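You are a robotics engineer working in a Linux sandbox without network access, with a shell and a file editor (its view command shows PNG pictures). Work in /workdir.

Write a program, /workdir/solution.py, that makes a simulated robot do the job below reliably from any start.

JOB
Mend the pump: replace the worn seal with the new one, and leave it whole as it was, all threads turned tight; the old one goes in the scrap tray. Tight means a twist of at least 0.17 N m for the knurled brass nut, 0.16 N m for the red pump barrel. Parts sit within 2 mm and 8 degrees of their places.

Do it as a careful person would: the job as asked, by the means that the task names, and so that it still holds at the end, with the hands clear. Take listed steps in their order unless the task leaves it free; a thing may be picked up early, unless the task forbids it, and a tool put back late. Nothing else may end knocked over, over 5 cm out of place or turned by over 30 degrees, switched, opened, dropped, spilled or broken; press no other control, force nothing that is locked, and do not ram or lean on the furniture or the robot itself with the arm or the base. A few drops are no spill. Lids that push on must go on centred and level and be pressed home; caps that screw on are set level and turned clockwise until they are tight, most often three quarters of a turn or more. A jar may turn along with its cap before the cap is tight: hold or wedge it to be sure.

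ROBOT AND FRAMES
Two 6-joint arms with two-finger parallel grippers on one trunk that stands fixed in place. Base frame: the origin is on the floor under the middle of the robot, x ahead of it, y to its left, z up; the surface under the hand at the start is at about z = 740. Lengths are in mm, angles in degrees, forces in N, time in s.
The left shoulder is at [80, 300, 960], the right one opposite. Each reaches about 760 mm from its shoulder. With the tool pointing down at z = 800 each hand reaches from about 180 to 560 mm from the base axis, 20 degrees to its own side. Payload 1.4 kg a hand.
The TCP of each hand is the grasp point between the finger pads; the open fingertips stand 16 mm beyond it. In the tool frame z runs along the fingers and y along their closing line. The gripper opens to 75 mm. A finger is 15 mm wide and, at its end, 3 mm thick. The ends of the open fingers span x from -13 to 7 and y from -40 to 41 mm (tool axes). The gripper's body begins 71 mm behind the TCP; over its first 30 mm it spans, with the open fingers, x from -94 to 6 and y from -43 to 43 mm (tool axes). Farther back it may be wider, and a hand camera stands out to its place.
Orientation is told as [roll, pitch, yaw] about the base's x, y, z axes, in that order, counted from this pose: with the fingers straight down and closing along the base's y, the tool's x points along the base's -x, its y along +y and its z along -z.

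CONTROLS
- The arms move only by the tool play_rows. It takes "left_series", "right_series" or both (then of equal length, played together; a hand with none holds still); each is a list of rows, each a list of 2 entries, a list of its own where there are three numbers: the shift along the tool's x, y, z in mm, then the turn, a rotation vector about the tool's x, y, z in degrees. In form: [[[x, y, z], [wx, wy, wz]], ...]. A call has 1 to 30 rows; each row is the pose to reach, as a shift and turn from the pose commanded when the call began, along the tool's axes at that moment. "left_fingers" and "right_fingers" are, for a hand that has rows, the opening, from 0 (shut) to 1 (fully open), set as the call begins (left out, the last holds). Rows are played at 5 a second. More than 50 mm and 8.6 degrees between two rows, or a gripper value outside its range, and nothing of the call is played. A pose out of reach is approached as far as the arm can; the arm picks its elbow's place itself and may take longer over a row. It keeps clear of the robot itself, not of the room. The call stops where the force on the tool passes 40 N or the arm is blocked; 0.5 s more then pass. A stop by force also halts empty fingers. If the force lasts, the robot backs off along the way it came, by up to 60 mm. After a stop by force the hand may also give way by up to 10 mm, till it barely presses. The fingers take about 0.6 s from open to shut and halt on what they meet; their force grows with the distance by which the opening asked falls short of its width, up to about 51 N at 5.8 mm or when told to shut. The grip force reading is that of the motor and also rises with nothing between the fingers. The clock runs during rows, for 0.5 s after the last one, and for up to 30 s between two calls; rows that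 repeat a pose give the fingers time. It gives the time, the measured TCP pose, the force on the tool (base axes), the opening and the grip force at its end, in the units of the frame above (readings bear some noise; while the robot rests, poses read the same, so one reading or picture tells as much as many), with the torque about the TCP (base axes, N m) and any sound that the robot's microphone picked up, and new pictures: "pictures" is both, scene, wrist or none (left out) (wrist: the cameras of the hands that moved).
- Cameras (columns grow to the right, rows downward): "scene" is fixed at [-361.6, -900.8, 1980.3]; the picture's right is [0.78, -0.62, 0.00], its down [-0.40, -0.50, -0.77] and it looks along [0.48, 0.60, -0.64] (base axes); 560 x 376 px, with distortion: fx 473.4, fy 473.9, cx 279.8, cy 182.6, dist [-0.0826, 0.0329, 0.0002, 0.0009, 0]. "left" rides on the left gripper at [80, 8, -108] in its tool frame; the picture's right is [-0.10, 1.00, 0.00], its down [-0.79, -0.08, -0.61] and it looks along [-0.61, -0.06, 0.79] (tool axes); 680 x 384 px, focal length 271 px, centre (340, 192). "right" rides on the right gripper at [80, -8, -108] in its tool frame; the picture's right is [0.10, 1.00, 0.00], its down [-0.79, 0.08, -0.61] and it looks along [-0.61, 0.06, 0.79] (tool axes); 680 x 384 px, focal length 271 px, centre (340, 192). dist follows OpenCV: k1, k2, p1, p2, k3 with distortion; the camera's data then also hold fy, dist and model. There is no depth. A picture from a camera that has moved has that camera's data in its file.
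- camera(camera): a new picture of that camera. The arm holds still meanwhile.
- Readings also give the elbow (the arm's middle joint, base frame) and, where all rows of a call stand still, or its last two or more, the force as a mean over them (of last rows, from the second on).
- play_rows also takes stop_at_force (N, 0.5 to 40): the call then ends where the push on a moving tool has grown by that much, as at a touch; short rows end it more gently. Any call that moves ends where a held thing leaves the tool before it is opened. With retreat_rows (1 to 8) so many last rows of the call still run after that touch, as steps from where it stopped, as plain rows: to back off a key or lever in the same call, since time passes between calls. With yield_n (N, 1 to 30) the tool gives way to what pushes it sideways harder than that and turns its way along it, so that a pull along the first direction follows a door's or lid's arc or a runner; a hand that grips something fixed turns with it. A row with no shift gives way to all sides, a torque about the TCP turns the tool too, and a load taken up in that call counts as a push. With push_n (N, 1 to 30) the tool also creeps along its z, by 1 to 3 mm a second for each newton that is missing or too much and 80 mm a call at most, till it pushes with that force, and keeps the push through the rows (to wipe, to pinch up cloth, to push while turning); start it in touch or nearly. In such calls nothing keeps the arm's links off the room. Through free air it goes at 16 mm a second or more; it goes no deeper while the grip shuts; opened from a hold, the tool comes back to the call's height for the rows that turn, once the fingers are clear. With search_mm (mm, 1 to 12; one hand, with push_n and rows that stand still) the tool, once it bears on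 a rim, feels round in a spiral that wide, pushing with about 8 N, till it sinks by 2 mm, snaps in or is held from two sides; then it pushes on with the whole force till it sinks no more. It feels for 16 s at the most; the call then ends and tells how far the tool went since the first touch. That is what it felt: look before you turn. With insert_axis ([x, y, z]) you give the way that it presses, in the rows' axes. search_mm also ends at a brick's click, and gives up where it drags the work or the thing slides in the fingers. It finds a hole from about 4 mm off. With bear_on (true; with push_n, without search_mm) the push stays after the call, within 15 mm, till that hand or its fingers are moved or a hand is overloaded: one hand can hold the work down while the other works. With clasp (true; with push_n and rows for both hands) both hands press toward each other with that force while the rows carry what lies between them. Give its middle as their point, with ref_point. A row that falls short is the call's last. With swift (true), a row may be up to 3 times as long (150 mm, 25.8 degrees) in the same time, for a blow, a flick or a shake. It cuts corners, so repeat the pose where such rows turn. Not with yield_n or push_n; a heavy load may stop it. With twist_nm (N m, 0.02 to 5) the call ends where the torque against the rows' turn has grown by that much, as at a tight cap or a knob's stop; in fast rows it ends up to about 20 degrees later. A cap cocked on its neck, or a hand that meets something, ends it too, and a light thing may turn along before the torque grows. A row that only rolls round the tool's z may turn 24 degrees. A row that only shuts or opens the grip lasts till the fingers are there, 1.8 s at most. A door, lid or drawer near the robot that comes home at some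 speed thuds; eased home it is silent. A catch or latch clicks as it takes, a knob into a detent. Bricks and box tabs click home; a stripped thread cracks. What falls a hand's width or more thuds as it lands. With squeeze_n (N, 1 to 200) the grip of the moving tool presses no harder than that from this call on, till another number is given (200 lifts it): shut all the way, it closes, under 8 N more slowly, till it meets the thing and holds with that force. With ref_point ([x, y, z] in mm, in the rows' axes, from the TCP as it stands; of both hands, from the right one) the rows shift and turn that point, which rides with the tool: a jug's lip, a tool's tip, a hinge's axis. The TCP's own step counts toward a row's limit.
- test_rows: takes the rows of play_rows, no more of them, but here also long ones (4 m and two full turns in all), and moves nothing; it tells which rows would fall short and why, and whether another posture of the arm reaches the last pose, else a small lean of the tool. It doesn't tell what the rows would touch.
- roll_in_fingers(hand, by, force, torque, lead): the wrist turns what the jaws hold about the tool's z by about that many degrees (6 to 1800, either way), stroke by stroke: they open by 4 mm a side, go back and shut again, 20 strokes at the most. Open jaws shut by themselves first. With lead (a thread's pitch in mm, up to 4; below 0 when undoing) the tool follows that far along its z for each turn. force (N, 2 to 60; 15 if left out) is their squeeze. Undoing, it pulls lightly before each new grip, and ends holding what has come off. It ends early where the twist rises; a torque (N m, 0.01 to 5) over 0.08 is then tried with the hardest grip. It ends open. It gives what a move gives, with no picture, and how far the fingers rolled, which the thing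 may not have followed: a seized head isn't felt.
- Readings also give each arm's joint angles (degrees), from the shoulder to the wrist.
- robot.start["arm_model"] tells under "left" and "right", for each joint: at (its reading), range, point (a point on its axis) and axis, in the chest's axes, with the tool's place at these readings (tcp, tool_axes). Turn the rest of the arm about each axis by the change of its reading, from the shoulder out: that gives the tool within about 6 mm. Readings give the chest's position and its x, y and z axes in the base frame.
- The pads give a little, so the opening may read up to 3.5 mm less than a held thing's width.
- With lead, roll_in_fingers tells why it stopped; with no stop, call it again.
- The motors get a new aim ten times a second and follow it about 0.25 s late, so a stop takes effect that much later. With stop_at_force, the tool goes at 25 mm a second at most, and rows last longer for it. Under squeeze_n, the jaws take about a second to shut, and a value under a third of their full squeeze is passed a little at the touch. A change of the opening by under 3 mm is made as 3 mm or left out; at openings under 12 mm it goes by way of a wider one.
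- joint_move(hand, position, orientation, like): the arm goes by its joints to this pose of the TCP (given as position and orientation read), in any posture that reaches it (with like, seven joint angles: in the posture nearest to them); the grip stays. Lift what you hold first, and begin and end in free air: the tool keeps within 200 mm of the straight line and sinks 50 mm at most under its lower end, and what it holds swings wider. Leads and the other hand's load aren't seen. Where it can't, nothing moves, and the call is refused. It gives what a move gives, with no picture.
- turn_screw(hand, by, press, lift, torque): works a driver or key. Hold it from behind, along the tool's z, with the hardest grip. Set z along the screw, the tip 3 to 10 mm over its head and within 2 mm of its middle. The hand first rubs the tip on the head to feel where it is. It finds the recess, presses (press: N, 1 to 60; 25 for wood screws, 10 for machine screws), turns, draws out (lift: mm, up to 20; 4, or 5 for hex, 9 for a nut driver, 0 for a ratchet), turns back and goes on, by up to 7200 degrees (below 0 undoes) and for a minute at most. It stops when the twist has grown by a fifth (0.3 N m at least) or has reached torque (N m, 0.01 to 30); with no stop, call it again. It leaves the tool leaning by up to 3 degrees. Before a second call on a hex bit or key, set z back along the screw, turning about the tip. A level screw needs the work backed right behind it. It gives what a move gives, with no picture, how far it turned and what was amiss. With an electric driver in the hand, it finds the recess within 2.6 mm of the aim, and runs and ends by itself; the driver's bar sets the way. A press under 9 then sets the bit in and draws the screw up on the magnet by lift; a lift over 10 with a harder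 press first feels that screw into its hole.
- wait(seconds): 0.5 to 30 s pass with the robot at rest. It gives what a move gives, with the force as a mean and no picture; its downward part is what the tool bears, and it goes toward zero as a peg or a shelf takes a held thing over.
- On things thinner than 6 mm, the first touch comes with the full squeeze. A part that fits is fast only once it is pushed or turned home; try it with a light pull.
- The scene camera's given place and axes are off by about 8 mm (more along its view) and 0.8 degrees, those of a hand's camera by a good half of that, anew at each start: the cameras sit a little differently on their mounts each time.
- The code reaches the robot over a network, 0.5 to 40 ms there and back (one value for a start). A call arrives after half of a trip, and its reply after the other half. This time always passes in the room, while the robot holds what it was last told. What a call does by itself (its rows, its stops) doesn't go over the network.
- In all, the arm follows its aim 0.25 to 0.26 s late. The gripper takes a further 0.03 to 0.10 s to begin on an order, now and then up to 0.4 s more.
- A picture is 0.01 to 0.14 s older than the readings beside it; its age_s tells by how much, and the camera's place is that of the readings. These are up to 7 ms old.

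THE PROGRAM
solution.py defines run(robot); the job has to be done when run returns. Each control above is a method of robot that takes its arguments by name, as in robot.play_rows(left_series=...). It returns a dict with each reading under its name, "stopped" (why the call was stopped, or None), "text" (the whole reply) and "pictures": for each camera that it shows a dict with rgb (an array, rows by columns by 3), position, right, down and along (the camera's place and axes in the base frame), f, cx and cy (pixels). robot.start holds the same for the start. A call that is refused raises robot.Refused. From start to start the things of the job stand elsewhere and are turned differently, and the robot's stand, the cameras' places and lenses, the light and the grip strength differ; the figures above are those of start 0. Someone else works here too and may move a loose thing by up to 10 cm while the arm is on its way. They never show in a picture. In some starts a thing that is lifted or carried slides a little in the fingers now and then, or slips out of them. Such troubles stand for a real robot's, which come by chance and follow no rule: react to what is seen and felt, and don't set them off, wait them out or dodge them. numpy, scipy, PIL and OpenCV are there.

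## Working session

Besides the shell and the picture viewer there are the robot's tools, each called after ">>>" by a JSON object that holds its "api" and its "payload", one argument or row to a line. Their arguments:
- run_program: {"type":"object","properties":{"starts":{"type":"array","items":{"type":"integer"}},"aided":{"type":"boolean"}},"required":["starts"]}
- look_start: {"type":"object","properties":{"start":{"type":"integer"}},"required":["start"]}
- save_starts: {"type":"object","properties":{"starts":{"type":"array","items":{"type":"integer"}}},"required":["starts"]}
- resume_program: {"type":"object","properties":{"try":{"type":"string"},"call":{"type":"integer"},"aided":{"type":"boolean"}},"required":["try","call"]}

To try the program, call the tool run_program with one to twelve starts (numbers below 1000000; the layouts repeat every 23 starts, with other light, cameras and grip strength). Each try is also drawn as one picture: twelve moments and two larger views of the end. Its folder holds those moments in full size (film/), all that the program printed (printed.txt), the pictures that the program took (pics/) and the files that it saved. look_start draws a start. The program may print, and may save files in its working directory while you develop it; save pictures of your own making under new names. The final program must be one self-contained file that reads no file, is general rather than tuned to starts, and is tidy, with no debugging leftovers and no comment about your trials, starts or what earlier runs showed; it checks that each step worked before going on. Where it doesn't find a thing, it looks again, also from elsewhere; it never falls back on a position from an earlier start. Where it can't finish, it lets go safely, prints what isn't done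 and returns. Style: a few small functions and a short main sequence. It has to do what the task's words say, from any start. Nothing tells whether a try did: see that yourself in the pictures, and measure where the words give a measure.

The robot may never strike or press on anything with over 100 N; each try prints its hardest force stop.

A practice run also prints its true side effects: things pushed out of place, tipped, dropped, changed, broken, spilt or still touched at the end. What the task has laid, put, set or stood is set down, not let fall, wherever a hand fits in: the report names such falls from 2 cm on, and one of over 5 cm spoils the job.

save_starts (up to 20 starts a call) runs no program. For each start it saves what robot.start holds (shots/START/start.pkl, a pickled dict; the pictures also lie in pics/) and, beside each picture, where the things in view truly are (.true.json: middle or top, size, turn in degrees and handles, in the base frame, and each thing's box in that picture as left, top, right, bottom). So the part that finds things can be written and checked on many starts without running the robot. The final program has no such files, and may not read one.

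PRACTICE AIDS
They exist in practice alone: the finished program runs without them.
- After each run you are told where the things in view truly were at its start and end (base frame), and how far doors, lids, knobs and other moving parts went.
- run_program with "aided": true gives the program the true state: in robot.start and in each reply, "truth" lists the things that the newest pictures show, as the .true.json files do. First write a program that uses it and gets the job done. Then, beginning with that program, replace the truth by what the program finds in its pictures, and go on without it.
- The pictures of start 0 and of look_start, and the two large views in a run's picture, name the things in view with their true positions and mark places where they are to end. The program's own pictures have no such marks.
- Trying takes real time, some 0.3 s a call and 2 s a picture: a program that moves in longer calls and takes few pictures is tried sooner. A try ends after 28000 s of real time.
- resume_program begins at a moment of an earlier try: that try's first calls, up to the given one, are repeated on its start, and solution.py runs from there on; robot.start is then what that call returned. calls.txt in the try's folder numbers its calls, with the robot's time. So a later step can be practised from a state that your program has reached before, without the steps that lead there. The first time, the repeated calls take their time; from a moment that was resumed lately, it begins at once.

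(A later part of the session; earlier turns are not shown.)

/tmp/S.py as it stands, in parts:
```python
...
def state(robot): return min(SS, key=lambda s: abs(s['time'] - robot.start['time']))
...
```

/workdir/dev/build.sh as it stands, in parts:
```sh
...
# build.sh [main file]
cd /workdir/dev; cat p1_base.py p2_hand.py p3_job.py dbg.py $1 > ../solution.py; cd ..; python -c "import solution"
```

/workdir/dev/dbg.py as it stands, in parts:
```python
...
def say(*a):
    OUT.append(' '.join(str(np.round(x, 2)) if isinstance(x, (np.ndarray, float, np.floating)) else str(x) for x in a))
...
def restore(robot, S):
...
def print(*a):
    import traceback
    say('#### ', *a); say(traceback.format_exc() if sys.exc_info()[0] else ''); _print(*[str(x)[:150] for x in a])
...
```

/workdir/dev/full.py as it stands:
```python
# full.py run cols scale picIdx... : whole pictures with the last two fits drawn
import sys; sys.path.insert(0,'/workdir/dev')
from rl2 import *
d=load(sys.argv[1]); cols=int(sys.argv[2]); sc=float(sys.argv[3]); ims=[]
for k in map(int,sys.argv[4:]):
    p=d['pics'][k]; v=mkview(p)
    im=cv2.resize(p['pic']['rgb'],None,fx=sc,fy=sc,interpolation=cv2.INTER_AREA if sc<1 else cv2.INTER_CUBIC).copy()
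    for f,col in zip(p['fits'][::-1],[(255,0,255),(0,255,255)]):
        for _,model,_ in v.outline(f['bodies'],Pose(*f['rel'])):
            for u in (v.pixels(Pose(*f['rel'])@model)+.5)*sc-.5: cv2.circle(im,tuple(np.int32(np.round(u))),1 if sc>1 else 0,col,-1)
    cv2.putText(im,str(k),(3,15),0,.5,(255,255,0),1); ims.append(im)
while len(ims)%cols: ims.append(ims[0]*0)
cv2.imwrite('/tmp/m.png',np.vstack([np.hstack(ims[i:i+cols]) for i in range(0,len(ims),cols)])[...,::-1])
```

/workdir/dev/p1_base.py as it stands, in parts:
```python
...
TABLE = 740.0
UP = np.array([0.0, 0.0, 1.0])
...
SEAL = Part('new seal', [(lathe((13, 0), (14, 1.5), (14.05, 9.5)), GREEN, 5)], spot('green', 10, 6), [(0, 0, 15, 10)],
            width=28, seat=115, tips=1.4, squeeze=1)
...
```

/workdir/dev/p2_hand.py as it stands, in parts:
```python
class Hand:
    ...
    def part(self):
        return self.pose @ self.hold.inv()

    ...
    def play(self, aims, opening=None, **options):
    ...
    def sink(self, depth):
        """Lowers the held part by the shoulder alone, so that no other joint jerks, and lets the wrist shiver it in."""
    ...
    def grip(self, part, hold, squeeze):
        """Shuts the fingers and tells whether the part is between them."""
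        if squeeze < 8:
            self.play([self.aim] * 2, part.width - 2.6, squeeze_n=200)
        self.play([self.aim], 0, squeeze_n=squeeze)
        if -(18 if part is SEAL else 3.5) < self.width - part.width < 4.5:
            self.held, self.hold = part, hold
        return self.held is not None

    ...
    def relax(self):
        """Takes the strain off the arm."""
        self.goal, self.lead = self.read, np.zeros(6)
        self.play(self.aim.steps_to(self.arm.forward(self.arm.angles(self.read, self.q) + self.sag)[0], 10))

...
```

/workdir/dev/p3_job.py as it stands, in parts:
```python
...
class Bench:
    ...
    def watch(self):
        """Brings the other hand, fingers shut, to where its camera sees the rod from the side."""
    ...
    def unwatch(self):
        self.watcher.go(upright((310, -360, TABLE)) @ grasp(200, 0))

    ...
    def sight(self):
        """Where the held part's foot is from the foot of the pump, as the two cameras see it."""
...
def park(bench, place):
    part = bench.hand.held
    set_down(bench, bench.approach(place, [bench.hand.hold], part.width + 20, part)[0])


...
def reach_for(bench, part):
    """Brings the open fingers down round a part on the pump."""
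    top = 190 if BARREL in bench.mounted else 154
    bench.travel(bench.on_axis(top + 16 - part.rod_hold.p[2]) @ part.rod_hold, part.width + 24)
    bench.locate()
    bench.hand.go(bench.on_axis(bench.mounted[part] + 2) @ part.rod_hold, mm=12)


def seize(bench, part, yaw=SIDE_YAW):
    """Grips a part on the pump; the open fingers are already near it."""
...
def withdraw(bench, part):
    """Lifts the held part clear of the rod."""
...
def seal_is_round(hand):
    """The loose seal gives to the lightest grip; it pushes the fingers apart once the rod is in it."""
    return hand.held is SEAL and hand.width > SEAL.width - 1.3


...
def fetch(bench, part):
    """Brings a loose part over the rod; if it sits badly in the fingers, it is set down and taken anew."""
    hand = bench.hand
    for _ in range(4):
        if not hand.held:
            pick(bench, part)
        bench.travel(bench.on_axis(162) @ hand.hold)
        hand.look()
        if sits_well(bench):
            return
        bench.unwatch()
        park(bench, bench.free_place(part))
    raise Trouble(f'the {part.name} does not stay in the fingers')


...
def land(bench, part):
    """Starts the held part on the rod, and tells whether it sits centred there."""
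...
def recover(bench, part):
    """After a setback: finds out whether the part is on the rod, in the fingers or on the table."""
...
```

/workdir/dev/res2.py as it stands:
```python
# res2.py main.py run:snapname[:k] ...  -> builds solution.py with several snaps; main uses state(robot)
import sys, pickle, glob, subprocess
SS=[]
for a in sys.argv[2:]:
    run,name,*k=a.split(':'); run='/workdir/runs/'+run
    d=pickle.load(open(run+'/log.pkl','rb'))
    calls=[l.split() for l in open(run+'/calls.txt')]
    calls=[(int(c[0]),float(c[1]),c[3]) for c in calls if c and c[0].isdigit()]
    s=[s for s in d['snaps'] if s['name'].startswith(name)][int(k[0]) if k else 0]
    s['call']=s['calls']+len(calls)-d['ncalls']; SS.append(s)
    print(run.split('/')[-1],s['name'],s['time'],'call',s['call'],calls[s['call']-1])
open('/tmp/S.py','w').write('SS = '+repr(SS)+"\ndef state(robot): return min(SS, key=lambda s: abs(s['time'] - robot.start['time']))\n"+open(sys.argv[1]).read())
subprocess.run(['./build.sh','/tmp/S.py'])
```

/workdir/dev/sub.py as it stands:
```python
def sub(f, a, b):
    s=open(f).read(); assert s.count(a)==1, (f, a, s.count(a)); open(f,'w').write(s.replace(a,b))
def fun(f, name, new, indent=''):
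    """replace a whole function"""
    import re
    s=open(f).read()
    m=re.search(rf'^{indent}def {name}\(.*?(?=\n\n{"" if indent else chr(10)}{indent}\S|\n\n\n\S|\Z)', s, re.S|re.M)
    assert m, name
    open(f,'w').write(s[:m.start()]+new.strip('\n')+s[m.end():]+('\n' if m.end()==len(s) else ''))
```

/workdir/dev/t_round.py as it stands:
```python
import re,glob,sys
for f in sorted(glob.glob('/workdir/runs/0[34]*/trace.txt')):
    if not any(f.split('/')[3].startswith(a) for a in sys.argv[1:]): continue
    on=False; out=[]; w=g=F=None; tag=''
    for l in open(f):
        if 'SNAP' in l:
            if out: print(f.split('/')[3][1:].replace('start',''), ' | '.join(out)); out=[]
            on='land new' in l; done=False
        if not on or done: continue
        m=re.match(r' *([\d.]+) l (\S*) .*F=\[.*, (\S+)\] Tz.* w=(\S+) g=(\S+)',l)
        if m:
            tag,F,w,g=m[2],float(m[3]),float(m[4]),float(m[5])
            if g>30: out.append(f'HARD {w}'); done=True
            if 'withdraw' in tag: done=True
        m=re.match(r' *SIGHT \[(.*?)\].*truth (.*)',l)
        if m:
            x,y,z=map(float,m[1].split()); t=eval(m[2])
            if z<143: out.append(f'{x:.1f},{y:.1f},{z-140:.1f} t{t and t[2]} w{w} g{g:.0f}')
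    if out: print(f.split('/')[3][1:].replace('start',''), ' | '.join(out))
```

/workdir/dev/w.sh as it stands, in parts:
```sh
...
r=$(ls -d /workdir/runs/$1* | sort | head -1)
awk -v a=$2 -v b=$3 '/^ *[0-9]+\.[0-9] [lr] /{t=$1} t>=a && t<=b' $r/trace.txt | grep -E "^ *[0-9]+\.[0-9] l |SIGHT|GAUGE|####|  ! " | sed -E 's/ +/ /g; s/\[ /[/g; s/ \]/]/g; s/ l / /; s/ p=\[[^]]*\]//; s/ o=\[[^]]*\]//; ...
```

>>> {"api": "resume_program", "payload": {
  "try": "036_start5",
  "call": 334,
  "aided": true
}}

```text
start 5: the program ran to its end; ended at 1411 s after 662 calls; force stops 0; side effects: none; picture: runs/048_start5/film.png
truly, at the start (base frame, mm): new seal middle [371.0, 50.0, 745.0], turned -133.0 degrees; red pump barrel middle [477.0, 55.0, 854.0], turned -90.0 degrees; scrap top [423.0, -151.0, 744.0], turned 79.0 degrees; brush wheel middle [437.0, -340.0, 756.0], turned -75.0 degrees; black handle middle [470.0, -230.0, 751.0], turned -86.0 degrees; paddle wheel middle [512.0, -285.0, 756.0], turned -100.0 degrees; brush wheel middle [517.0, -350.0, 756.0], turned -84.0 degrees; scrap tray middle [423.0, -151.0, 751.0], turned 79.0 degrees; front orange clip middle [432.0, -483.0, 776.0], turned to 80.0 degrees (shut 0.0, open 80.0); blue cleaner tub middle [461.0, -475.0, 764.0], turned -90.0 degrees; back orange clip middle [512.0, -483.0, 776.0], turned to 80.0 degrees (shut 0.0, open 80.0); yellow sponge middle [437.0, -600.0, 767.0], turned -76.0 degrees; leaflet middle [726.0, -475.0, 873.0], turned -90.0 degrees; leaflet middle [659.0, 21.0, 873.0], turned -86.0 degrees; clear cleaner lid middle [517.0, -665.0, 758.0], turned -87.0 degrees
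truly, at the end (base frame, mm): new seal middle [371.0, 50.0, 745.0], turned -107.0 degrees; white spreader middle [306.0, -11.0, 748.0], turned -135.0 degrees; knurled brass nut middle [282.0, 56.0, 744.0], turned -21.0 degrees; red pump barrel middle [389.0, 323.0, 804.0], turned 83.0 degrees; worn seal middle [435.0, -162.0, 749.0], turned -137.0 degrees; scrap top [423.0, -151.0, 744.0], turned 79.0 degrees; scrap tray middle [423.0, -151.0, 751.0], turned 79.0 degrees; brush wheel middle [437.0, -340.0, 756.0], turned -75.0 degrees; front orange clip middle [432.0, -483.0, 776.0], turned to 80.0 degrees (shut 0.0, open 80.0); black handle middle [470.0, -230.0, 751.0], turned -86.0 degrees; brush wheel middle [517.0, -350.0, 756.0], turned -84.0 degrees; blue cleaner tub middle [461.0, -475.0, 764.0], turned -90.0 degrees; paddle wheel middle [512.0, -285.0, 756.0], turned -100.0 degrees; leaflet middle [659.0, 21.0, 873.0], turned -86.0 degrees; back orange clip middle [512.0, -483.0, 776.0], turned to 80.0 degrees (shut 0.0, open 80.0); yellow sponge middle [437.0, -600.0, 767.0], turned -76.0 degrees
truly, parts that move: front orange clip turns from 0 (shut) to 80 (open) degrees: 80 at the start, 80 to 80 on the way, 80 at the end; back orange clip turns from 0 (shut) to 80 (open) degrees: 80 at the start, 80 to 80 on the way, 80 at the end
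the new seal slipped from the fingers
the new seal slipped from the fingers
real 1287 cpu 40 pics 289 last recover new seal
```

```bash
cd /workdir/dev; grep -E "RESULT|####|  ! " ../runs/048_start5/trace.txt | sed -E 's/ +/ /g; s/RESULT //' | cut -c1-100 | tr '\n' '|' | sed -E 's/\|([0-9]+ [A-Z] )/\n\1/g'
```

```text
0 A sunk [-0.46 0.06 1.55] w 25.7 g 1.9 1|hard [-0.33 -0.12 2.44] w 13.3 g 54.5 3|sunk hard [ 1.1 -1.99 2.05] w 13.3 g 53.8 3|swayed hard [-0.01 -2.06 3.58] w 13.3 g 54.3 3| ! heard: thud | stopped in row 11 (left hand): the held thing left the tool; the commanded pose is |#### the new seal slipped from the fingers
2 C sunk [ 0.54 -0.1 0.95] w 25.4 g 1.7 3|squeeze 3 [ 0.5 -0.19 0.91] w 27.7 g 7.3 3|hard [ 0.25 -0.2 1.03] w 26.9 g 52.5 3
3 A sunk [ 0.38 -0.37 1.92] w 25.4 g 1.1 3|hard [ 0.67 -0.67 1.9 ] w 12.9 g 56.0 1|sunk hard [ 1.56 -1.13 1.86] w 12.9 g 55.5 1|swayed hard [ 1.74 -1.38 3.07] w 12.9 g 55.9 1| ! heard: thud | stopped in row 14 (left hand): the held thing left the tool; the commanded pose is |#### the new seal slipped from the fingers
5 C sunk [-0.24 -0.08 1.07] w 25.4 g 1.3 1|squeeze 3 [-0.28 0.03 1.06] w 28.1 g 7.1 2|hard [-0.24 0.14 1.02] w 27.7 g 51.6 1
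6 A sunk [ 0.97 -0.28 0.76] w 25.7 g 1.4 5|hard [ 1.02 -0.25 0.45] w 27.3 g 56.2 5
7 B sunk [0.42 0.1 1.02] w 25.7 g 2.0 2|swayed [0.39 0.1 0.85] w 25.7 g 1.2 2|hard [ 0.32 -0.1 0.8 ] w 27.3 g 56.0 2
8 C sunk [ 0.42 -0.31 0.76] w 25.7 g 0.7 3|squeeze 3 [ 0.43 -0.2 0.65] w 28.1 g 7.5 3|hard [ 0.41 -0.05 0.62] w 27.3 g 51.4 3
9 A sunk [ 1.22 -0.88 2.07] w 23.8 g 2.9 2|hard [ 1.52 -0.9 2.09] w 13.3 g 54.9 1|sunk hard [ 2.55 -2.28 1.71] w 12.9 g 56.4 0|swayed hard [ 1.97 -1.18 2.11] w 12.9 g 56.4 1
10 B sunk [-0.58 -0.25 1.18] w 25.4 g 1.6 1|swayed [-0.58 -0.2 1.11] w 25.4 g 0.9 1|hard [-0.56 -0.05 1.48] w 27.3 g 56.1 2
11 C sunk [-0.34 -0.85 0.46] w 25.7 g 1.4 18|squeeze 3 [-0.3 -0.83 0.27] w 27.7 g 7.7 18|hard [-0.23 -0.65 0.3 ] w 27.3 g 52.2 18|
```

```bash
cd /workdir/dev; cat > /tmp/ed.py <<'E'
from sub import *
sub('p3_job.py', """    for _ in range(4):
        hand.sink(max(0, height) + deeper)
        *aside, height = bench.sight() - UP * top
        if norm(aside) > 3:
            break
        if seal_is_round""", """    for squeeze in (1, 2, 3, 4):
        hand.sink(max(0, height) + deeper)
        *aside, height = bench.sight() - UP * top
        if norm(aside) > 3:
            break
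        if part is SEAL and norm(aside) < 1.5:
            hand.play([hand.aim] * 3, 0, squeeze_n=squeeze)
        if seal_is_round""")
sub('p3_job.py', '''"""The loose seal gives to the lightest grip; it pushes the fingers apart once the rod is in it."""''', '''"""The loose seal gives to the lightest grip; squeezed with the rod's end in its hole, it turns round."""''')
sub('p2_hand.py', "self.play([self.aim] * 2, part.width - 2.6, squeeze_n=200)", "self.play([self.aim] * 8, part.width - 2.6, squeeze_n=200)")
E
PYTHONPATH=. python /tmp/ed.py
cat > e33.py <<'E'
def main(robot):
    S = state(robot); bench = restore(robot, S); hand = bench.hand; place = bench.poses[SEAL].p * [1, 1, 0] + UP * TABLE
    for k in range(10):
        try:
            fetch(bench, SEAL); bench.watch()
            ok = land(bench, SEAL)
            if ok: hand.play([hand.aim], 0, squeeze_n=200)
            say('RESULT', k, ok, 'w', hand.width)
            hand.relax(); withdraw(bench, SEAL); bench.unwatch(); park(bench, place)
        except Setback as e:
            print(e); recover(bench, SEAL)
            if SEAL in bench.mounted:
                reach_for(bench, SEAL); seize(bench, SEAL); say('RESULT seized', hand.width); withdraw(bench, SEAL)
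E
python res2.py e33.py "036_start5:put_on new"; grep -n -B8 -A3 "thud" ../runs/045_start14/trace.txt | grep -vE "fit |error" | sed -E 's/ +/ /g; s/ miss=\[[^]]*\]//' | cut -c1-200 | head -30
```

```text
036_start5 put_on new seal 621.1 call 334 (334, 621.1, 'camera')
547- 591.4 l go<slide<withdraw p=[473.4 95. 919.6] o=[ 0.3 -16.9 -4.9] F=[2.2, -1.5, -1.5] Tz=0.04 w=25.8 g=2.4 part=[477.7 94.7 163.7]
549- pic 93 withdraw<slip_on<put_on hold [ 2.62 0.15 19.88] [ 0. -19.27 0. ] part [476.66 95.02 159.83] truth ([479.0, 104.0, 899.0], -111.0, 2)
550- 592.2 l go<travel<travel p=[472.5 94.2 919.5] o=[ 0.4 -16.8 -5. ] F=[-5.3, 2.5, -3.0] Tz=-0.05 w=25.6 g=1.2 part=[475.7 94.2 159.7]
551- 593.9 l go<travel<travel p=[471.8 94.9 917.2] o=[ 0.1 -18.5 -5. ] F=[6.1, -1.9, 0.9] Tz=-0.02 w=25.6 g=0.4 part=[475.6 94.8 157.5]
553- pic 94 fetch<slip_on<put_on hold [ 3.37 0.14 23.64] [ 0. -19.27 0. ] part [476.08 94.76 153.73] truth ([479.0, 106.0, 892.0], -111.0, 1)
554- 595.3 r go<watch<slip_on p=[522.2 -82.8 952.2] o=[ -0.6 -30.1 55.1] F=[-0.9, -0.3, 1.4] Tz=-0.01 w=0.0 g=36.6
555: ! heard: thud | stopped in row 1 (left hand): the held thing left the tool; the commanded pose is now the measured one
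556- pic 95 locate<watch<slip_on
```

>>> {"api": "resume_program", "payload": {
  "try": "036_start5",
  "call": 334,
  "aided": true
}}

```text
start 5: the program ran to its end; ended at 1519 s after 681 calls; force stops 0; side effects: none; picture: runs/049_start5/film.png
truly, at the start (base frame, mm): new seal middle [371.0, 50.0, 745.0], turned -133.0 degrees; red pump barrel middle [477.0, 55.0, 854.0], turned -90.0 degrees; scrap top [423.0, -151.0, 744.0], turned 79.0 degrees; brush wheel middle [437.0, -340.0, 756.0], turned -75.0 degrees; black handle middle [470.0, -230.0, 751.0], turned -86.0 degrees; paddle wheel middle [512.0, -285.0, 756.0], turned -100.0 degrees; brush wheel middle [517.0, -350.0, 756.0], turned -84.0 degrees; scrap tray middle [423.0, -151.0, 751.0], turned 79.0 degrees; front orange clip middle [432.0, -483.0, 776.0], turned to 80.0 degrees (shut 0.0, open 80.0); blue cleaner tub middle [461.0, -475.0, 764.0], turned -90.0 degrees; back orange clip middle [512.0, -483.0, 776.0], turned to 80.0 degrees (shut 0.0, open 80.0); yellow sponge middle [437.0, -600.0, 767.0], turned -76.0 degrees; leaflet middle [726.0, -475.0, 873.0], turned -90.0 degrees; leaflet middle [659.0, 21.0, 873.0], turned -86.0 degrees; clear cleaner lid middle [517.0, -665.0, 758.0], turned -87.0 degrees
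truly, at the end (base frame, mm): new seal middle [372.0, 48.0, 745.0], turned 157.0 degrees; white spreader middle [306.0, -10.0, 748.0], turned -136.0 degrees; knurled brass nut middle [282.0, 56.0, 744.0], turned -21.0 degrees; worn seal middle [435.0, -162.0, 749.0], turned -137.0 degrees; scrap top [423.0, -151.0, 744.0], turned 79.0 degrees; scrap tray middle [423.0, -151.0, 751.0], turned 79.0 degrees; brush wheel middle [437.0, -340.0, 756.0], turned -75.0 degrees; front orange clip middle [432.0, -483.0, 776.0], turned to 80.0 degrees (shut 0.0, open 80.0); black handle middle [470.0, -230.0, 751.0], turned -86.0 degrees; leaflet middle [659.0, 21.0, 873.0], turned -86.0 degrees; blue cleaner tub middle [461.0, -475.0, 764.0], turned -90.0 degrees; brush wheel middle [517.0, -350.0, 756.0], turned -84.0 degrees; paddle wheel middle [512.0, -285.0, 756.0], turned -100.0 degrees; back orange clip middle [512.0, -483.0, 776.0], turned to 80.0 degrees (shut 0.0, open 80.0); yellow sponge middle [437.0, -600.0, 767.0], turned -76.0 degrees; clear cleaner lid middle [517.0, -665.0, 758.0], turned -87.0 degrees
truly, parts that move: front orange clip turns from 0 (shut) to 80 (open) degrees: 80 at the start, 80 to 80 on the way, 80 at the end; back orange clip turns from 0 (shut) to 80 (open) degrees: 80 at the start, 80 to 80 on the way, 80 at the end
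the new seal slipped from the fingers
real 1604 cpu 35 pics 260 last land new seal
```

```bash
cd /workdir/dev; python t_round.py 049; grep -E "RESULT|####|  ! " ../runs/049_start5/trace.txt | tr '\n' '|'
```

```text
49_5 0.3,-0.3,1.2 t4 w25.7 g2 | 0.2,-0.3,1.0 t3 w23.4 g4 | 0.3,-0.3,0.6 t2 w23.4 g4 | 0.5,-0.3,0.5 t2 w27.7 g7 | HARD 26.9
49_5 -0.2,-0.0,0.8 t2 w24.2 g2 | -0.1,-0.1,0.8 t2 w24.2 g3 | -0.1,-0.1,0.8 t2 w24.2 g2 | -0.3,-0.2,0.6 t2 w27.7 g7 | HARD 26.9
49_5 0.4,-0.0,0.8 t4 w24.2 g4 | 0.7,-0.1,0.4 t5 w24.2 g3 | 0.8,-0.3,0.1 t5 w27.7 g7 | HARD 26.9
49_5 0.1,-0.2,1.2 t4 w22.6 g3 | 0.5,-0.2,0.8 t4 w22.6 g3 | 0.6,-0.2,0.4 t4 w22.6 g4 | 0.8,-0.3,0.4 t5 w22.6 g3
49_5 0.1,-0.2,1.1 t0 w25.4 g2 | 0.1,-0.2,0.9 t1 w25.7 g2 | 0.0,-0.1,0.7 t1 w27.7 g6 | HARD 26.9
49_5 -0.1,-0.1,1.2 t3 w25.4 g2 | -0.0,-0.1,1.2 t3 w25.4 g2 | HARD 26.5
49_5 -0.1,0.1,0.8 t2 w25.7 g3 | -0.1,-0.1,0.7 t2 w25.7 g3 | -0.1,-0.0,0.7 t2 w25.7 g3 | 0.0,-0.1,0.5 t2 w27.3 g7 | HARD 26.9
49_5 -0.8,0.3,1.2 t1 w25.0 g1 | -0.7,-0.1,1.2 t1 w25.4 g2 | HARD 24.2
49_5 -0.1,0.0,0.9 t2 w24.6 g2 | -0.1,0.1,0.8 t2 w24.6 g2 | -0.0,-0.1,0.7 t2 w27.7 g6 | HARD 26.9
RESULT 0 True w 26.9|RESULT 1 True w 26.9|RESULT 2 True w 26.9|RESULT 3 False w 22.6|RESULT 4 True w 26.9|RESULT 5 True w 26.9|RESULT 6 True w 26.9|RESULT 7 True w 26.9|       ! stopped in row 5 (left hand): the held thing left the tool; the commanded pose is now the measured one|####  the new seal slipped from the fingers|RESULT 9 True w 26.9|
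```

```bash
cd /workdir/dev; grep -B4 -A2 "left the tool" ../runs/049_start5/trace.txt | grep -vE "fit |error" | sed -E 's/ +/ /g; s/ miss=\[[^]]*\]//; s/ o=\[[^]]*\]//' | cut -c1-160 | head -12; grep -E " l (grip<pick|land<|go<pick)|RESULT" ../runs/049_start5/trace.txt | sed -E 's/ *([0-9.]+) l ([a-z]+)<.* w=(\S+) g=(\S+).*/\2 \3 \4/' | tr '\n' '|' | sed -E 's/(RESULT [^|]*)\|/\1\n/g; s/go 4[78][^|]*\|//g'
```

```text
1392.7 l relax<pick<fetch p=[374.1 61.2 758.1] F=[0.9, -0.8, 0.4] Tz=0.0 w=48.0 g=0.0
1395.2 l grip<pick<fetch p=[374. 60.9 758.1] F=[1.1, 0.4, -1.2] Tz=-0.04 w=23.8 g=2.6
1395.9 l grip<pick<fetch p=[374. 60.9 758.1] F=[0.5, -0.1, 0.0] Tz=-0.02 w=23.8 g=3.0
1399.4 l go<pick<fetch p=[372.8 62.1 806.8] F=[-0.6, -0.4, -0.4] Tz=0.0 w=0.0 g=41.0 part=[374.4 58.4 49.9]
 ! stopped in row 5 (left hand): the held thing left the tool; the commanded pose is now the measured one
#### the new seal slipped from the fingers
Traceback (most recent call last):
grip 25.7 1.3|grip 25.7 1.2|go 25.7 1.7|RESULT 0 True w 26.9
grip 24.2 2.1|grip 24.2 2.1|go 24.2 1.7|RESULT 1 True w 26.9
grip 24.2 1.5|grip 24.2 2.3|go 24.2 2.0|RESULT 2 True w 26.9
grip 25.4 1.9|grip 25.4 0.9|go 22.6 3.3|RESULT 3 False w 22.6
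grip 25.4 1.2|grip 25.4 0.7|go 25.4 1.7|RESULT 4 True w 26.9
grip 25.4 1.7|grip 25.4 2.7|go 25.4 2.1|RESULT 5 True w 26.9
grip 25.7 2.1|grip 25.7 1.6|go 25.7 3.4|grip 25.4 0.8|grip 25.4 1.5|go 25.4 1.7|RESULT 6 True w 26.9
grip 25.4 0.9|grip 25.4 1.7|go 25.4 1.8|RESULT 7 True w 26.9
grip 23.8 2.6|grip 23.8 3.0|go 0.0 41.0|grip 25.7 1.6|grip 25.7 2.1|go 21.1 4.9|grip 25.0 2.5|grip 24.6 2.4|go 25.0 2.5|RESULT 9 True w 26.9
```

```bash
cd /workdir/dev; grep -E "^####.*slipped" ../runs/03[4-9]*/trace.txt ../runs/04*/trace.txt | sed -E 's/..\/runs\///; s/\/trace.txt:#### +(Setback: )?the//; s/ slipped.*//' | uniq -c; awk '/^ *[0-9]+\.[0-9] [lr] /{t=$1} t>=1383 && t<=1425' ../runs/049_start5/trace.txt | grep -E "^ *[0-9.]+ l |search new|fit (rech|look)|truth" | sed -E 's/ +/ /g; s/ miss=\[[^]]*\]//; s/ o=\[[^]]*\]//; s/ Tz=\S+//; s/(<[a-z_]+)+//; s/F=\[[^,]*,[^,]*, ([^]]*)\]/F\1/' | cut -c1-140 | tr '\n' '|'
```

```text
      1 034_start2 new seal
      1 034_start22 new seal
      1 034_start7 new seal
      1 036_start16 new seal
      2 036_start19 new seal
      1 036_start4 new seal
      1 036_start5 new seal
      4 039_start5 new seal
      1 041_start5 new seal
      1 045_start10 new seal
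      2 045_start12 new seal
      3 045_start14 new seal
      1 045_start20 new seal
      1 045_start8 new seal
      2 048_start5 new seal
      1 049_start5 new seal
1383.9 l shiver p=[369.8 65.7 772. ] F-1.7 w=48.0 g=0.2|1387.0 l shiver p=[370.9 63. 772.6] F-0.8 w=48.0 g=0.2|1390.2 l shiver p=[374.4 62.6 772.1] F-0.6 w=48.0 g=0.0| fit recheck 0.95 d [-0.49 -1.42 0.26] [ 0.38 -0.02 -0.11]|1391.8 l go p=[373.7 61. 757.8] F5.0 w=48.0 g=0.0|1392.7 l relax p=[374.1 61.2 758.1] F0.4 w=48.0 g=0.0|1395.2 l grip p=[374. 60.9 758.1] F-1.2 w=23.8 g=2.6|1395.9 l grip p=[374. 60.9 758.1] F0.0 w=23.8 g=3.0|1399.4 l go p=[372.8 62.1 806.8] F-0.4 w=0.0 g=41.0 part=[374.4 58.4 49.9]|1401.2 l release p=[372.9 62.1 806.8] F-0.3 w=47.6 g=0.0|1402.8 l go p=[377.7 59.3 913.1] F-2.9 w=47.6 g=0.0|1405.1 l go p=[376.6 57.9 820.1] F3.2 w=47.6 g=0.1| search new seal 1.0 [372. 61.] -90 truth ([366.0, 55.0, 745.0], 158.0, 0)| fit recheck 0.87 d [-1.17 1.28 1.3 ] [0.33 0.05 3.72]|1406.6 l go p=[372.5 63.2 774.6] F2.9 w=47.6 g=0.0| fit recheck 0.97 d [ 1.08 -0.02 -0.86] [ 0.5 0.12 -1. ]|1409.8 l shiver p=[373.2 63.9 767.9] F-1.2 w=47.6 g=0.0|1412.9 l shiver p=[371.6 65.6 768.7] F-0.1 w=47.6 g=0.0|1416.0 l shiver p=[370. 66.2 771.3] F-0.4 w=47.6 g=0.0| fit recheck 1.0 d [-0.66 -0.77 0.41] [0.37 0.03 2.08]|1417.6 l go p=[371.7 63.9 757.9] F6.5 w=47.6 g=0.0|1418.5 l relax p=[372.3 64.1 758.2] F0.3 w=47.6 g=0.1|1421.3 l grip p=[372.3 63.8 758.2] F-0.4 w=25.7 g=1.6|1422.0 l grip p=[372.4 63.8 758.2] F-0.3 w=25.7 g=2.1|1423.5 l go p=[371. 65.3 805.6] F-2.4 w=21.1 g=4.9 part=[372.6 61.6 48.7]| fit look 1.0 d [-0.62 0.02 -2.27] [-0. -0.03 -0. ]| pic 230 pick hold [ 3.03 0.02 19.25] [ 0. -19.35 0. ] part [372.4 62.16 46.41] truth ([367.0, 57.0, 792.0], 157.0, 0)|
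```

```bash
cd /workdir/dev; grep -E " l (shiver<sink|sink|land )|RESULT" ../runs/049_start5/trace.txt | sed -E 's/ *([0-9.]+) l ([a-z]{2})[a-z]*.*F=\[[^,]*,[^,]*, ([^]]*)\].* w=(\S+) g=(\S+).*/\2 \4 \5/' | tr '\n' '|' | sed -E 's/(RESULT [^|]*)\|/\1\n/g'; for n in 1 2; do grep -m$n -B12 "left the tool" ../runs/048_start5/trace.txt | tail -13| grep -E "^ *[0-9.]+ l |truth" | sed -E 's/ +/ /g; s/ miss=\[[^]]*\]//; s/ o=\[[^]]*\]//; s/ Tz=\S+//; s/(<[a-z_]+)+//; s/F=\[[^,]*,[^,]*, ([^]]*)\]/F\1/' | cut -c1-140; done
```

```text
si 25.7 1.3|sh 25.7 1.7|la 25.7 1.6|si 25.7 1.2|sh 23.4 3.5|la 23.4 3.1|si 23.4 4.3|sh 23.4 4.5|la 23.4 3.3|si 23.4 4.3|sh 27.7 6.7|la 27.7 7.3|RESULT 0 True w 26.9
si 23.8 1.9|sh 24.2 1.6|la 24.2 1.7|si 24.2 2.8|sh 24.2 2.9|la 24.2 2.4|si 24.2 2.1|sh 24.2 2.4|la 24.2 2.1|si 23.4 2.6|sh 27.7 6.8|la 27.7 7.1|RESULT 1 True w 26.9
si 24.2 2.5|sh 24.2 3.5|la 24.2 4.1|si 24.2 4.2|sh 24.2 3.4|la 24.2 2.6|si 24.2 4.8|sh 27.7 6.8|la 27.7 6.3|RESULT 2 True w 26.9
si 22.6 3.3|sh 22.6 3.2|la 22.6 2.5|si 22.2 2.7|sh 22.6 3.3|la 22.6 3.1|si 22.6 3.1|sh 22.6 3.5|la 22.6 3.5|si 22.2 2.7|sh 22.6 3.4|la 22.6 3.2|RESULT 3 False w 22.6
si 25.4 1.1|sh 25.4 2.0|la 25.4 2.0|si 25.7 2.9|sh 25.7 1.8|la 25.7 2.8|si 25.7 3.8|sh 27.7 6.4|la 27.7 6.2|RESULT 4 True w 26.9
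si 25.4 1.8|sh 25.4 2.4|la 25.4 0.9|si 25.4 1.2|sh 25.4 2.5|la 25.4 1.8|si 26.5 35.2|sh 27.7 6.1|la 27.7 6.3|RESULT 5 True w 26.9
si 25.4 2.3|sh 25.7 3.1|la 25.7 3.5|si 25.7 3.3|sh 25.7 2.7|la 25.7 3.5|si 25.7 2.7|sh 25.7 2.6|la 25.7 3.9|si 25.7 3.9|sh 27.3 6.6|la 27.7 7.1|RESULT 6 True w 26.9
si 25.4 0.9|sh 25.0 0.7|la 25.0 1.0|si 25.0 1.4|sh 25.4 2.3|la 25.4 2.1|si 24.2 31.4|sh 27.7 6.7|la 27.7 5.8|RESULT 7 True w 26.9
si 24.6 1.7|sh 24.6 1.6|la 24.6 2.7|si 24.6 1.0|sh 24.6 1.7|la 24.6 1.8|si 24.6 2.1|sh 27.7 5.9|la 27.7 5.6|RESULT 9 True w 26.9
 712.2 l shiver p=[372.9 64.1 771.8] F-0.3 w=48.4 g=0.0
 713.8 l go p=[375. 60.6 757.7] F6.2 w=48.0 g=0.1
 714.7 l relax p=[375.7 61.5 758.4] F0.1 w=48.4 g=0.0
 715.9 l grip p=[375.4 61.2 758.5] F-1.1 w=25.4 g=1.6
 716.6 l grip p=[375.4 61.2 758.5] F0.4 w=25.4 g=1.2
 718.6 l go p=[375. 62.1 809.1] F-3.1 w=23.0 g=2.9 part=[376.7 58.3 52.2]
 pic 31 pick hold [ 6.97 0.07 22.12] [ 0. -19.59 0. ] part [375.43 61.46 45.97] truth ([372.0, 55.0, 789.0], -142.0, 1)
 720.3 l go p=[375.5 63.5 927.9] F-4.1 w=23.0 g=2.8 part=[375.9 62.9 164.8]
 723.8 l go p=[464.4 58.7 931.2] F-1.7 w=0.0 g=42.9 part=[464.9 58.7 168. ]
 pic 98 outlooks hold [ 6.34 -0.36 24.64] [ 0. -19.27 0. ] part [295.38 290.54 207.12] truth ([296.0, 288.0, 949.0], -114.0, 10)
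 924.4 l go p=[297.9 290.6 972.4] F0.9 w=25.7 g=1.4 part=[295.4 290.6 207.1]
 927.0 l go p=[323.8 131.1 990.5] F-1.7 w=25.7 g=1.6 part=[323.8 130.6 225. ]
 pic 99 outlooks hold [ 7.4 0.07 23.07] [ 0. -19.27 0. ] part [322.72 131.62 226.26] truth ([320.0, 123.0, 968.0], -130.0, 5)
 search scrap tray 0.73 [ 424. -152.] -90 truth ([423.0, -151.0, 751.0], 79.0, 0)
 search scrap tray 0.82 [ 428. -151.33] -90 truth ([423.0, -151.0, 751.0], 79.0, 0)
 928.0 l go p=[323.8 131.1 990.5] F-2.3 w=25.7 g=0.9 part=[322.7 131.6 226.3]
 932.5 l go p=[319.7 134.3 934.9] F-0.1 w=0.0 g=42.8 part=[319.3 134.4 170.7]
```

```bash
cd /workdir/dev; for s in 17 18 21; do echo == $s; grep -B9 -A12 -m1 "pump is not seen" ../runs/045_start$s/trace.txt | grep -E "^ *[0-9.]+ [lr] |pic |fit |, in " | sed -E 's/ +/ /g; s/ miss=\[[^]]*\]//; s/ Tz=\S+//; s/F=\[[^,]*,[^,]*, ([^]]*)\]/F\1/; s/File.*, in//' | cut -c1-150; done
```

```text
== 17
 424.1 l shiver<settle<seize p=[477.2 102.8 883.5] o=[ 0. -14.9 -4.8] F-1.4 w=44.8 g=0.0
 427.2 l shiver<settle<seize p=[477.9 100.8 885.7] o=[ -0.1 -15.1 -4.9] F0.4 w=44.8 g=0.0
 428.1 l grip<seize<draw_off p=[477.7 100.7 885.6] o=[ 0. -15.1 -5. ] F-0.8 w=20.5 g=55.3
 431.8 r go<watch<ease_out p=[525.4 -75.5 954. ] o=[ -0.3 -30.5 55.2] F-0.2 w=0.0 g=41.9
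 pic 46 locate<watch<ease_out
 fit anchor 0.48 d [ 4.46 0.47 27.44] [-1.53 -1.71 0.59]
 pic 47 locate<watch<ease_out
 fit anchor 0.5 d [ 4.62 0.3 27.62] [-1.74 -1.73 0.49]
  persist
  wrapped
  take_off
  draw_off
== 18
 430.0 l shiver<settle<seize p=[473.5 102.7 884.2] o=[ -0.1 -15. -4.9] F-1.4 w=44.6 g=0.1
 433.1 l shiver<settle<seize p=[475.4 103.8 886.6] o=[ -0.1 -15.3 -5. ] F-0.6 w=44.6 g=0.1
 434.1 l grip<seize<draw_off p=[475.4 102.9 886.7] o=[ -0.3 -15.3 -5. ] F-0.2 w=20.7 g=54.8
 437.6 r go<watch<ease_out p=[522.2 -73.7 952.6] o=[ -0.3 -30.4 55.1] F-3.9 w=0.0 g=41.9
 pic 46 locate<watch<ease_out
 fit anchor 0.48 d [ 9.74 -0.71 27.3 ] [-2.35 -1.42 -0.8 ]
 pic 47 locate<watch<ease_out
 fit anchor 0.5 d [10.64 0.72 26.81] [-2.06 -1.44 -1.01]
  persist
  wrapped
  take_off
  draw_off
== 21
 415.1 l shiver<settle<seize p=[471.2 101.1 886. ] o=[ 0.1 -14.9 -5.2] F-1.1 w=45.0 g=0.1
 418.3 l shiver<settle<seize p=[472.1 101.3 885.1] o=[ 0.1 -14.9 -4.9] F-1.2 w=45.0 g=0.0
 419.4 l grip<seize<draw_off p=[472.3 100.9 885.2] o=[ -0.2 -14.9 -4.8] F-0.9 w=20.5 g=57.0
 423.0 r go<watch<ease_out p=[521.5 -76.7 951.1] o=[ -0.1 -30.4 55.1] F-4.7 w=0.0 g=43.6
 pic 46 locate<watch<ease_out
 fit anchor 0.36 d [-19.22 23.94 24.18] [ 7.04 0.21 -1.64]
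 pic 47 locate<watch<ease_out
 fit anchor 0.32 d [ 35.23 -18.09 57.37] [-1.97 -0.03 -2.91]
  persist
  wrapped
  take_off
  draw_off
```

```bash
cd /workdir/dev; cat rl2.py; python full.py 045_start21 1 1.6 46; cp /tmp/m.png /tmp/m1.png; python full.py 045_start17 1 1.6 46; python -c "
import cv2,numpy as np
cv2.imwrite('/tmp/m.png',np.hstack([cv2.imread('/tmp/m1.png')[:,:620],cv2.imread('/tmp/m.png')[:,:620]]))"; for r in ../runs/045*; do grep -A1 -m2 "pic .* locate<watch" $r/trace.txt | grep fit | sed -E 's/ +/ /g' | tr '\n' ' '; echo; done
```

```text
import sys, pickle, glob, importlib.util
import numpy as np, cv2
np.set_printoptions(suppress=True, linewidth=220)
ns={}
exec(''.join(open('/workdir/dev/'+f).read() for f in ('p1_base.py','p2_hand.py','p3_job.py')), globals())
def load(run):
    d=pickle.load(open(sorted(glob.glob(f'/workdir/runs/{run}*/log.pkl'))[0],'rb'))
    for p in d['pics']: p['pic']['rgb']=cv2.imdecode(np.frombuffer(p['pic']['rgb'],np.uint8),1)[...,::-1].copy()
    return d
START=pickle.load(open('/workdir/shots/1/start.pkl','rb'))
def plot(panels, T=None, W=1250, H=165, out='/tmp/m.png'):
    """panels: list of (label, [(t, y), ...])"""
    cols=[(200,80,0),(0,0,220),(0,150,0),(150,0,150)]
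    T=T or (min(np.min(t) for _,c in panels for t,_ in c),max(np.max(t) for _,c in panels for t,_ in c))
    ims=[]
    for label,curves in panels:
        im=np.full((H,W,3),255,np.uint8); lo=min(np.min(y) for _,y in curves); hi=max(np.max(y) for _,y in curves)+1e-6
        step=[s for s in (.05,.1,.2,.5,1,2,5,10,20,50,100) if (hi-lo)/s<8][0]
        Y=lambda y:H-8-(np.array(y)-lo)/(hi-lo)*(H-16)
        for g in np.arange(np.ceil(lo/step)*step,hi,step):
            cv2.line(im,(45,int(Y(g))),(W,int(Y(g))),(220,220,220)); cv2.putText(im,f'{g:.1f}',(0,int(Y(g))+4),0,.38,(0,0,0))
        for (t,y),c in zip(curves,cols):
            pts=np.int32(np.c_[50+(np.array(t)-T[0])/(T[1]-T[0])*(W-60),Y(y)]); cv2.polylines(im,[pts],False,c,1,cv2.LINE_AA)
            for p in pts: cv2.circle(im,tuple(p),2,c,-1)
        cv2.putText(im,str(label),(55,14),0,.5,(0,0,0)); im[-1]=0; ims.append(im)
    cv2.imwrite(out,np.vstack(ims))
def joints(d,t0=0,t1=1e9):
    arm=Arm(START,'left'); T,QA,QR=[],[],[]
    for e in d['log']:
        r=e['r']
        if t0<=r['time']<=t1 and e['side']=='left':
            q=np.array(r['left_joint angles'])[arm.used]
            read=Pose(r['left_position'],Rotation.from_euler('xyz',r['left_orientation'],degrees=True).as_matrix()@DOWN)
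            T.append(r['time']); QA.append(arm.angles(Pose(*e['aim']),q)); QR.append(arm.angles(read,q))
    return np.array(T),np.array(QA),np.array(QR)
def mkview(p, camera=None):
    v=View(p['pic'],p['gain'],camera or Pose(*p['camera'])); v.masks=p['masks']; return v
 fit anchor 0.78 d [ 1.37 16. 5.01] [ 0.92 0.05 -2.83]  fit anchor 0.78 d [-0.02 0.07 -0.07] [-0.04 0.01 0.01] 
 fit anchor 0.79 d [-2.25 1.03 -9.31] [-2.04 -0.32 0.29]  fit anchor 0.8 d [-0.02 -0.05 0.05] [ 0.02 -0.02 0.02] 
 fit anchor 0.52 d [10.5 5.29 20.87] [-2.48 -1.36 -1.16]  fit anchor 0.49 d [-0.04 -1.23 0.75] [-0.15 -0.37 -0.01] 
 fit anchor 0.79 d [-3.35 12.02 -6.1 ] [-1.29 0.44 -0.97]  fit anchor 0.79 d [-0.1 -0.14 0.29] [ 0.01 -0.02 0.05] 
 fit anchor 0.77 d [4.27 4.6 3.51] [ 0.13 -0.63 -2.13]  fit anchor 0.76 d [ 0.3 -0.49 -0.75] [-0.01 -0.03 -0.04] 
 fit anchor 0.48 d [ 4.46 0.47 27.44] [-1.53 -1.71 0.59]  fit anchor 0.5 d [ 4.62 0.3 27.62] [-1.74 -1.73 0.49] 
 fit anchor 0.48 d [ 9.74 -0.71 27.3 ] [-2.35 -1.42 -0.8 ]  fit anchor 0.5 d [10.64 0.72 26.81] [-2.06 -1.44 -1.01] 
 fit anchor 0.77 d [-2.19 -1.93 -6.02] [-1.74 -1.42 1.73]  fit anchor 0.79 d [-0.1 -0.15 -0.02] [-0.09 -0.03 -0.02] 
 fit anchor 0.36 d [-19.22 23.94 24.18] [ 7.04 0.21 -1.64]  fit anchor 0.32 d [ 35.23 -18.09 57.37] [-1.97 -0.03 -2.91] 
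 fit anchor 0.76 d [-26.15 -16.08 -10.92] [-3.47 4.3 0.29]  fit anchor 0.76 d [-0.79 -0.36 0.08] [-0.04 -0. 0.01] 
```

View /tmp/m.png

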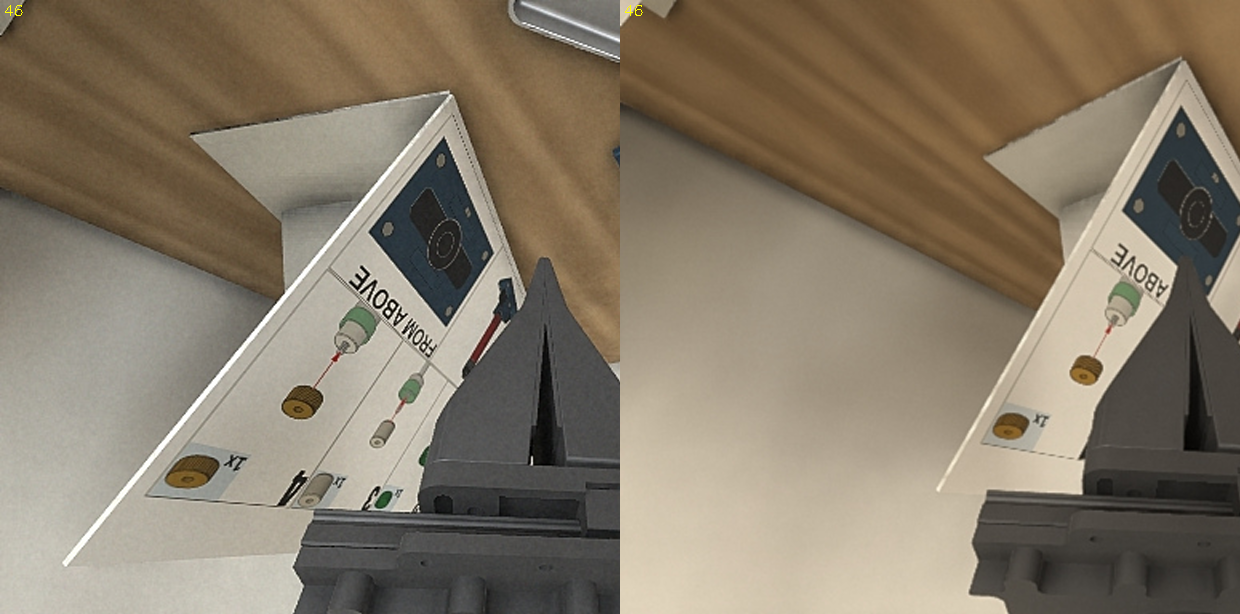

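```bash
cd /workdir/dev; python full.py 045_start21 1 1.6 46; cp /tmp/m.png /tmp/m1.png; python full.py 045_start17 1 1.6 46; python -c "
import cv2,numpy as np
cv2.imwrite('/tmp/m.png',np.hstack([cv2.imread('/tmp/m1.png')[:480,500:],cv2.imread('/tmp/m.png')[:480,500:]]))"; for s in 13 17 18 21 12 10; do grep -E "fit calibrate" ../runs/045_start$s/trace.txt | head -3 | sed -E 's/ +/ /g; s/ fit calibrate//; s/\] \[.*/]/' | tr '\n' ' '; echo; done
```

```text
 0.58 d [4.49 1.98 6.16]  1.0 d [2.17 0.82 7.21]  1.0 d [ 2.17 0.81 -0.78] 
 0.46 d [-1.83 4.09 -4.47]  0.56 d [2.65 2. 3.21]  1.0 d [6.51 0.24 7.92] 
 1.0 d [-3.47 1.22 1.47]  1.0 d [-3.47 1.22 -6.53]  0.54 d [-0.67 -0.03 -4.42] 
 0.54 d [ 3.93 4.54 -5. ]  1.0 d [-0.56 0.98 5.47]  1.0 d [-0.56 0.98 -2.52] 
 1.0 d [1.81 4.07 7.61]  1.0 d [ 1.81 4.07 -0.39]  1.0 d [ 1.8 4.07 -8.39] 
 1.0 d [-1.04 3.79 9.61]  1.0 d [-1.04 3.78 1.62]  1.0 d [-1.04 3.78 -6.38] 
```

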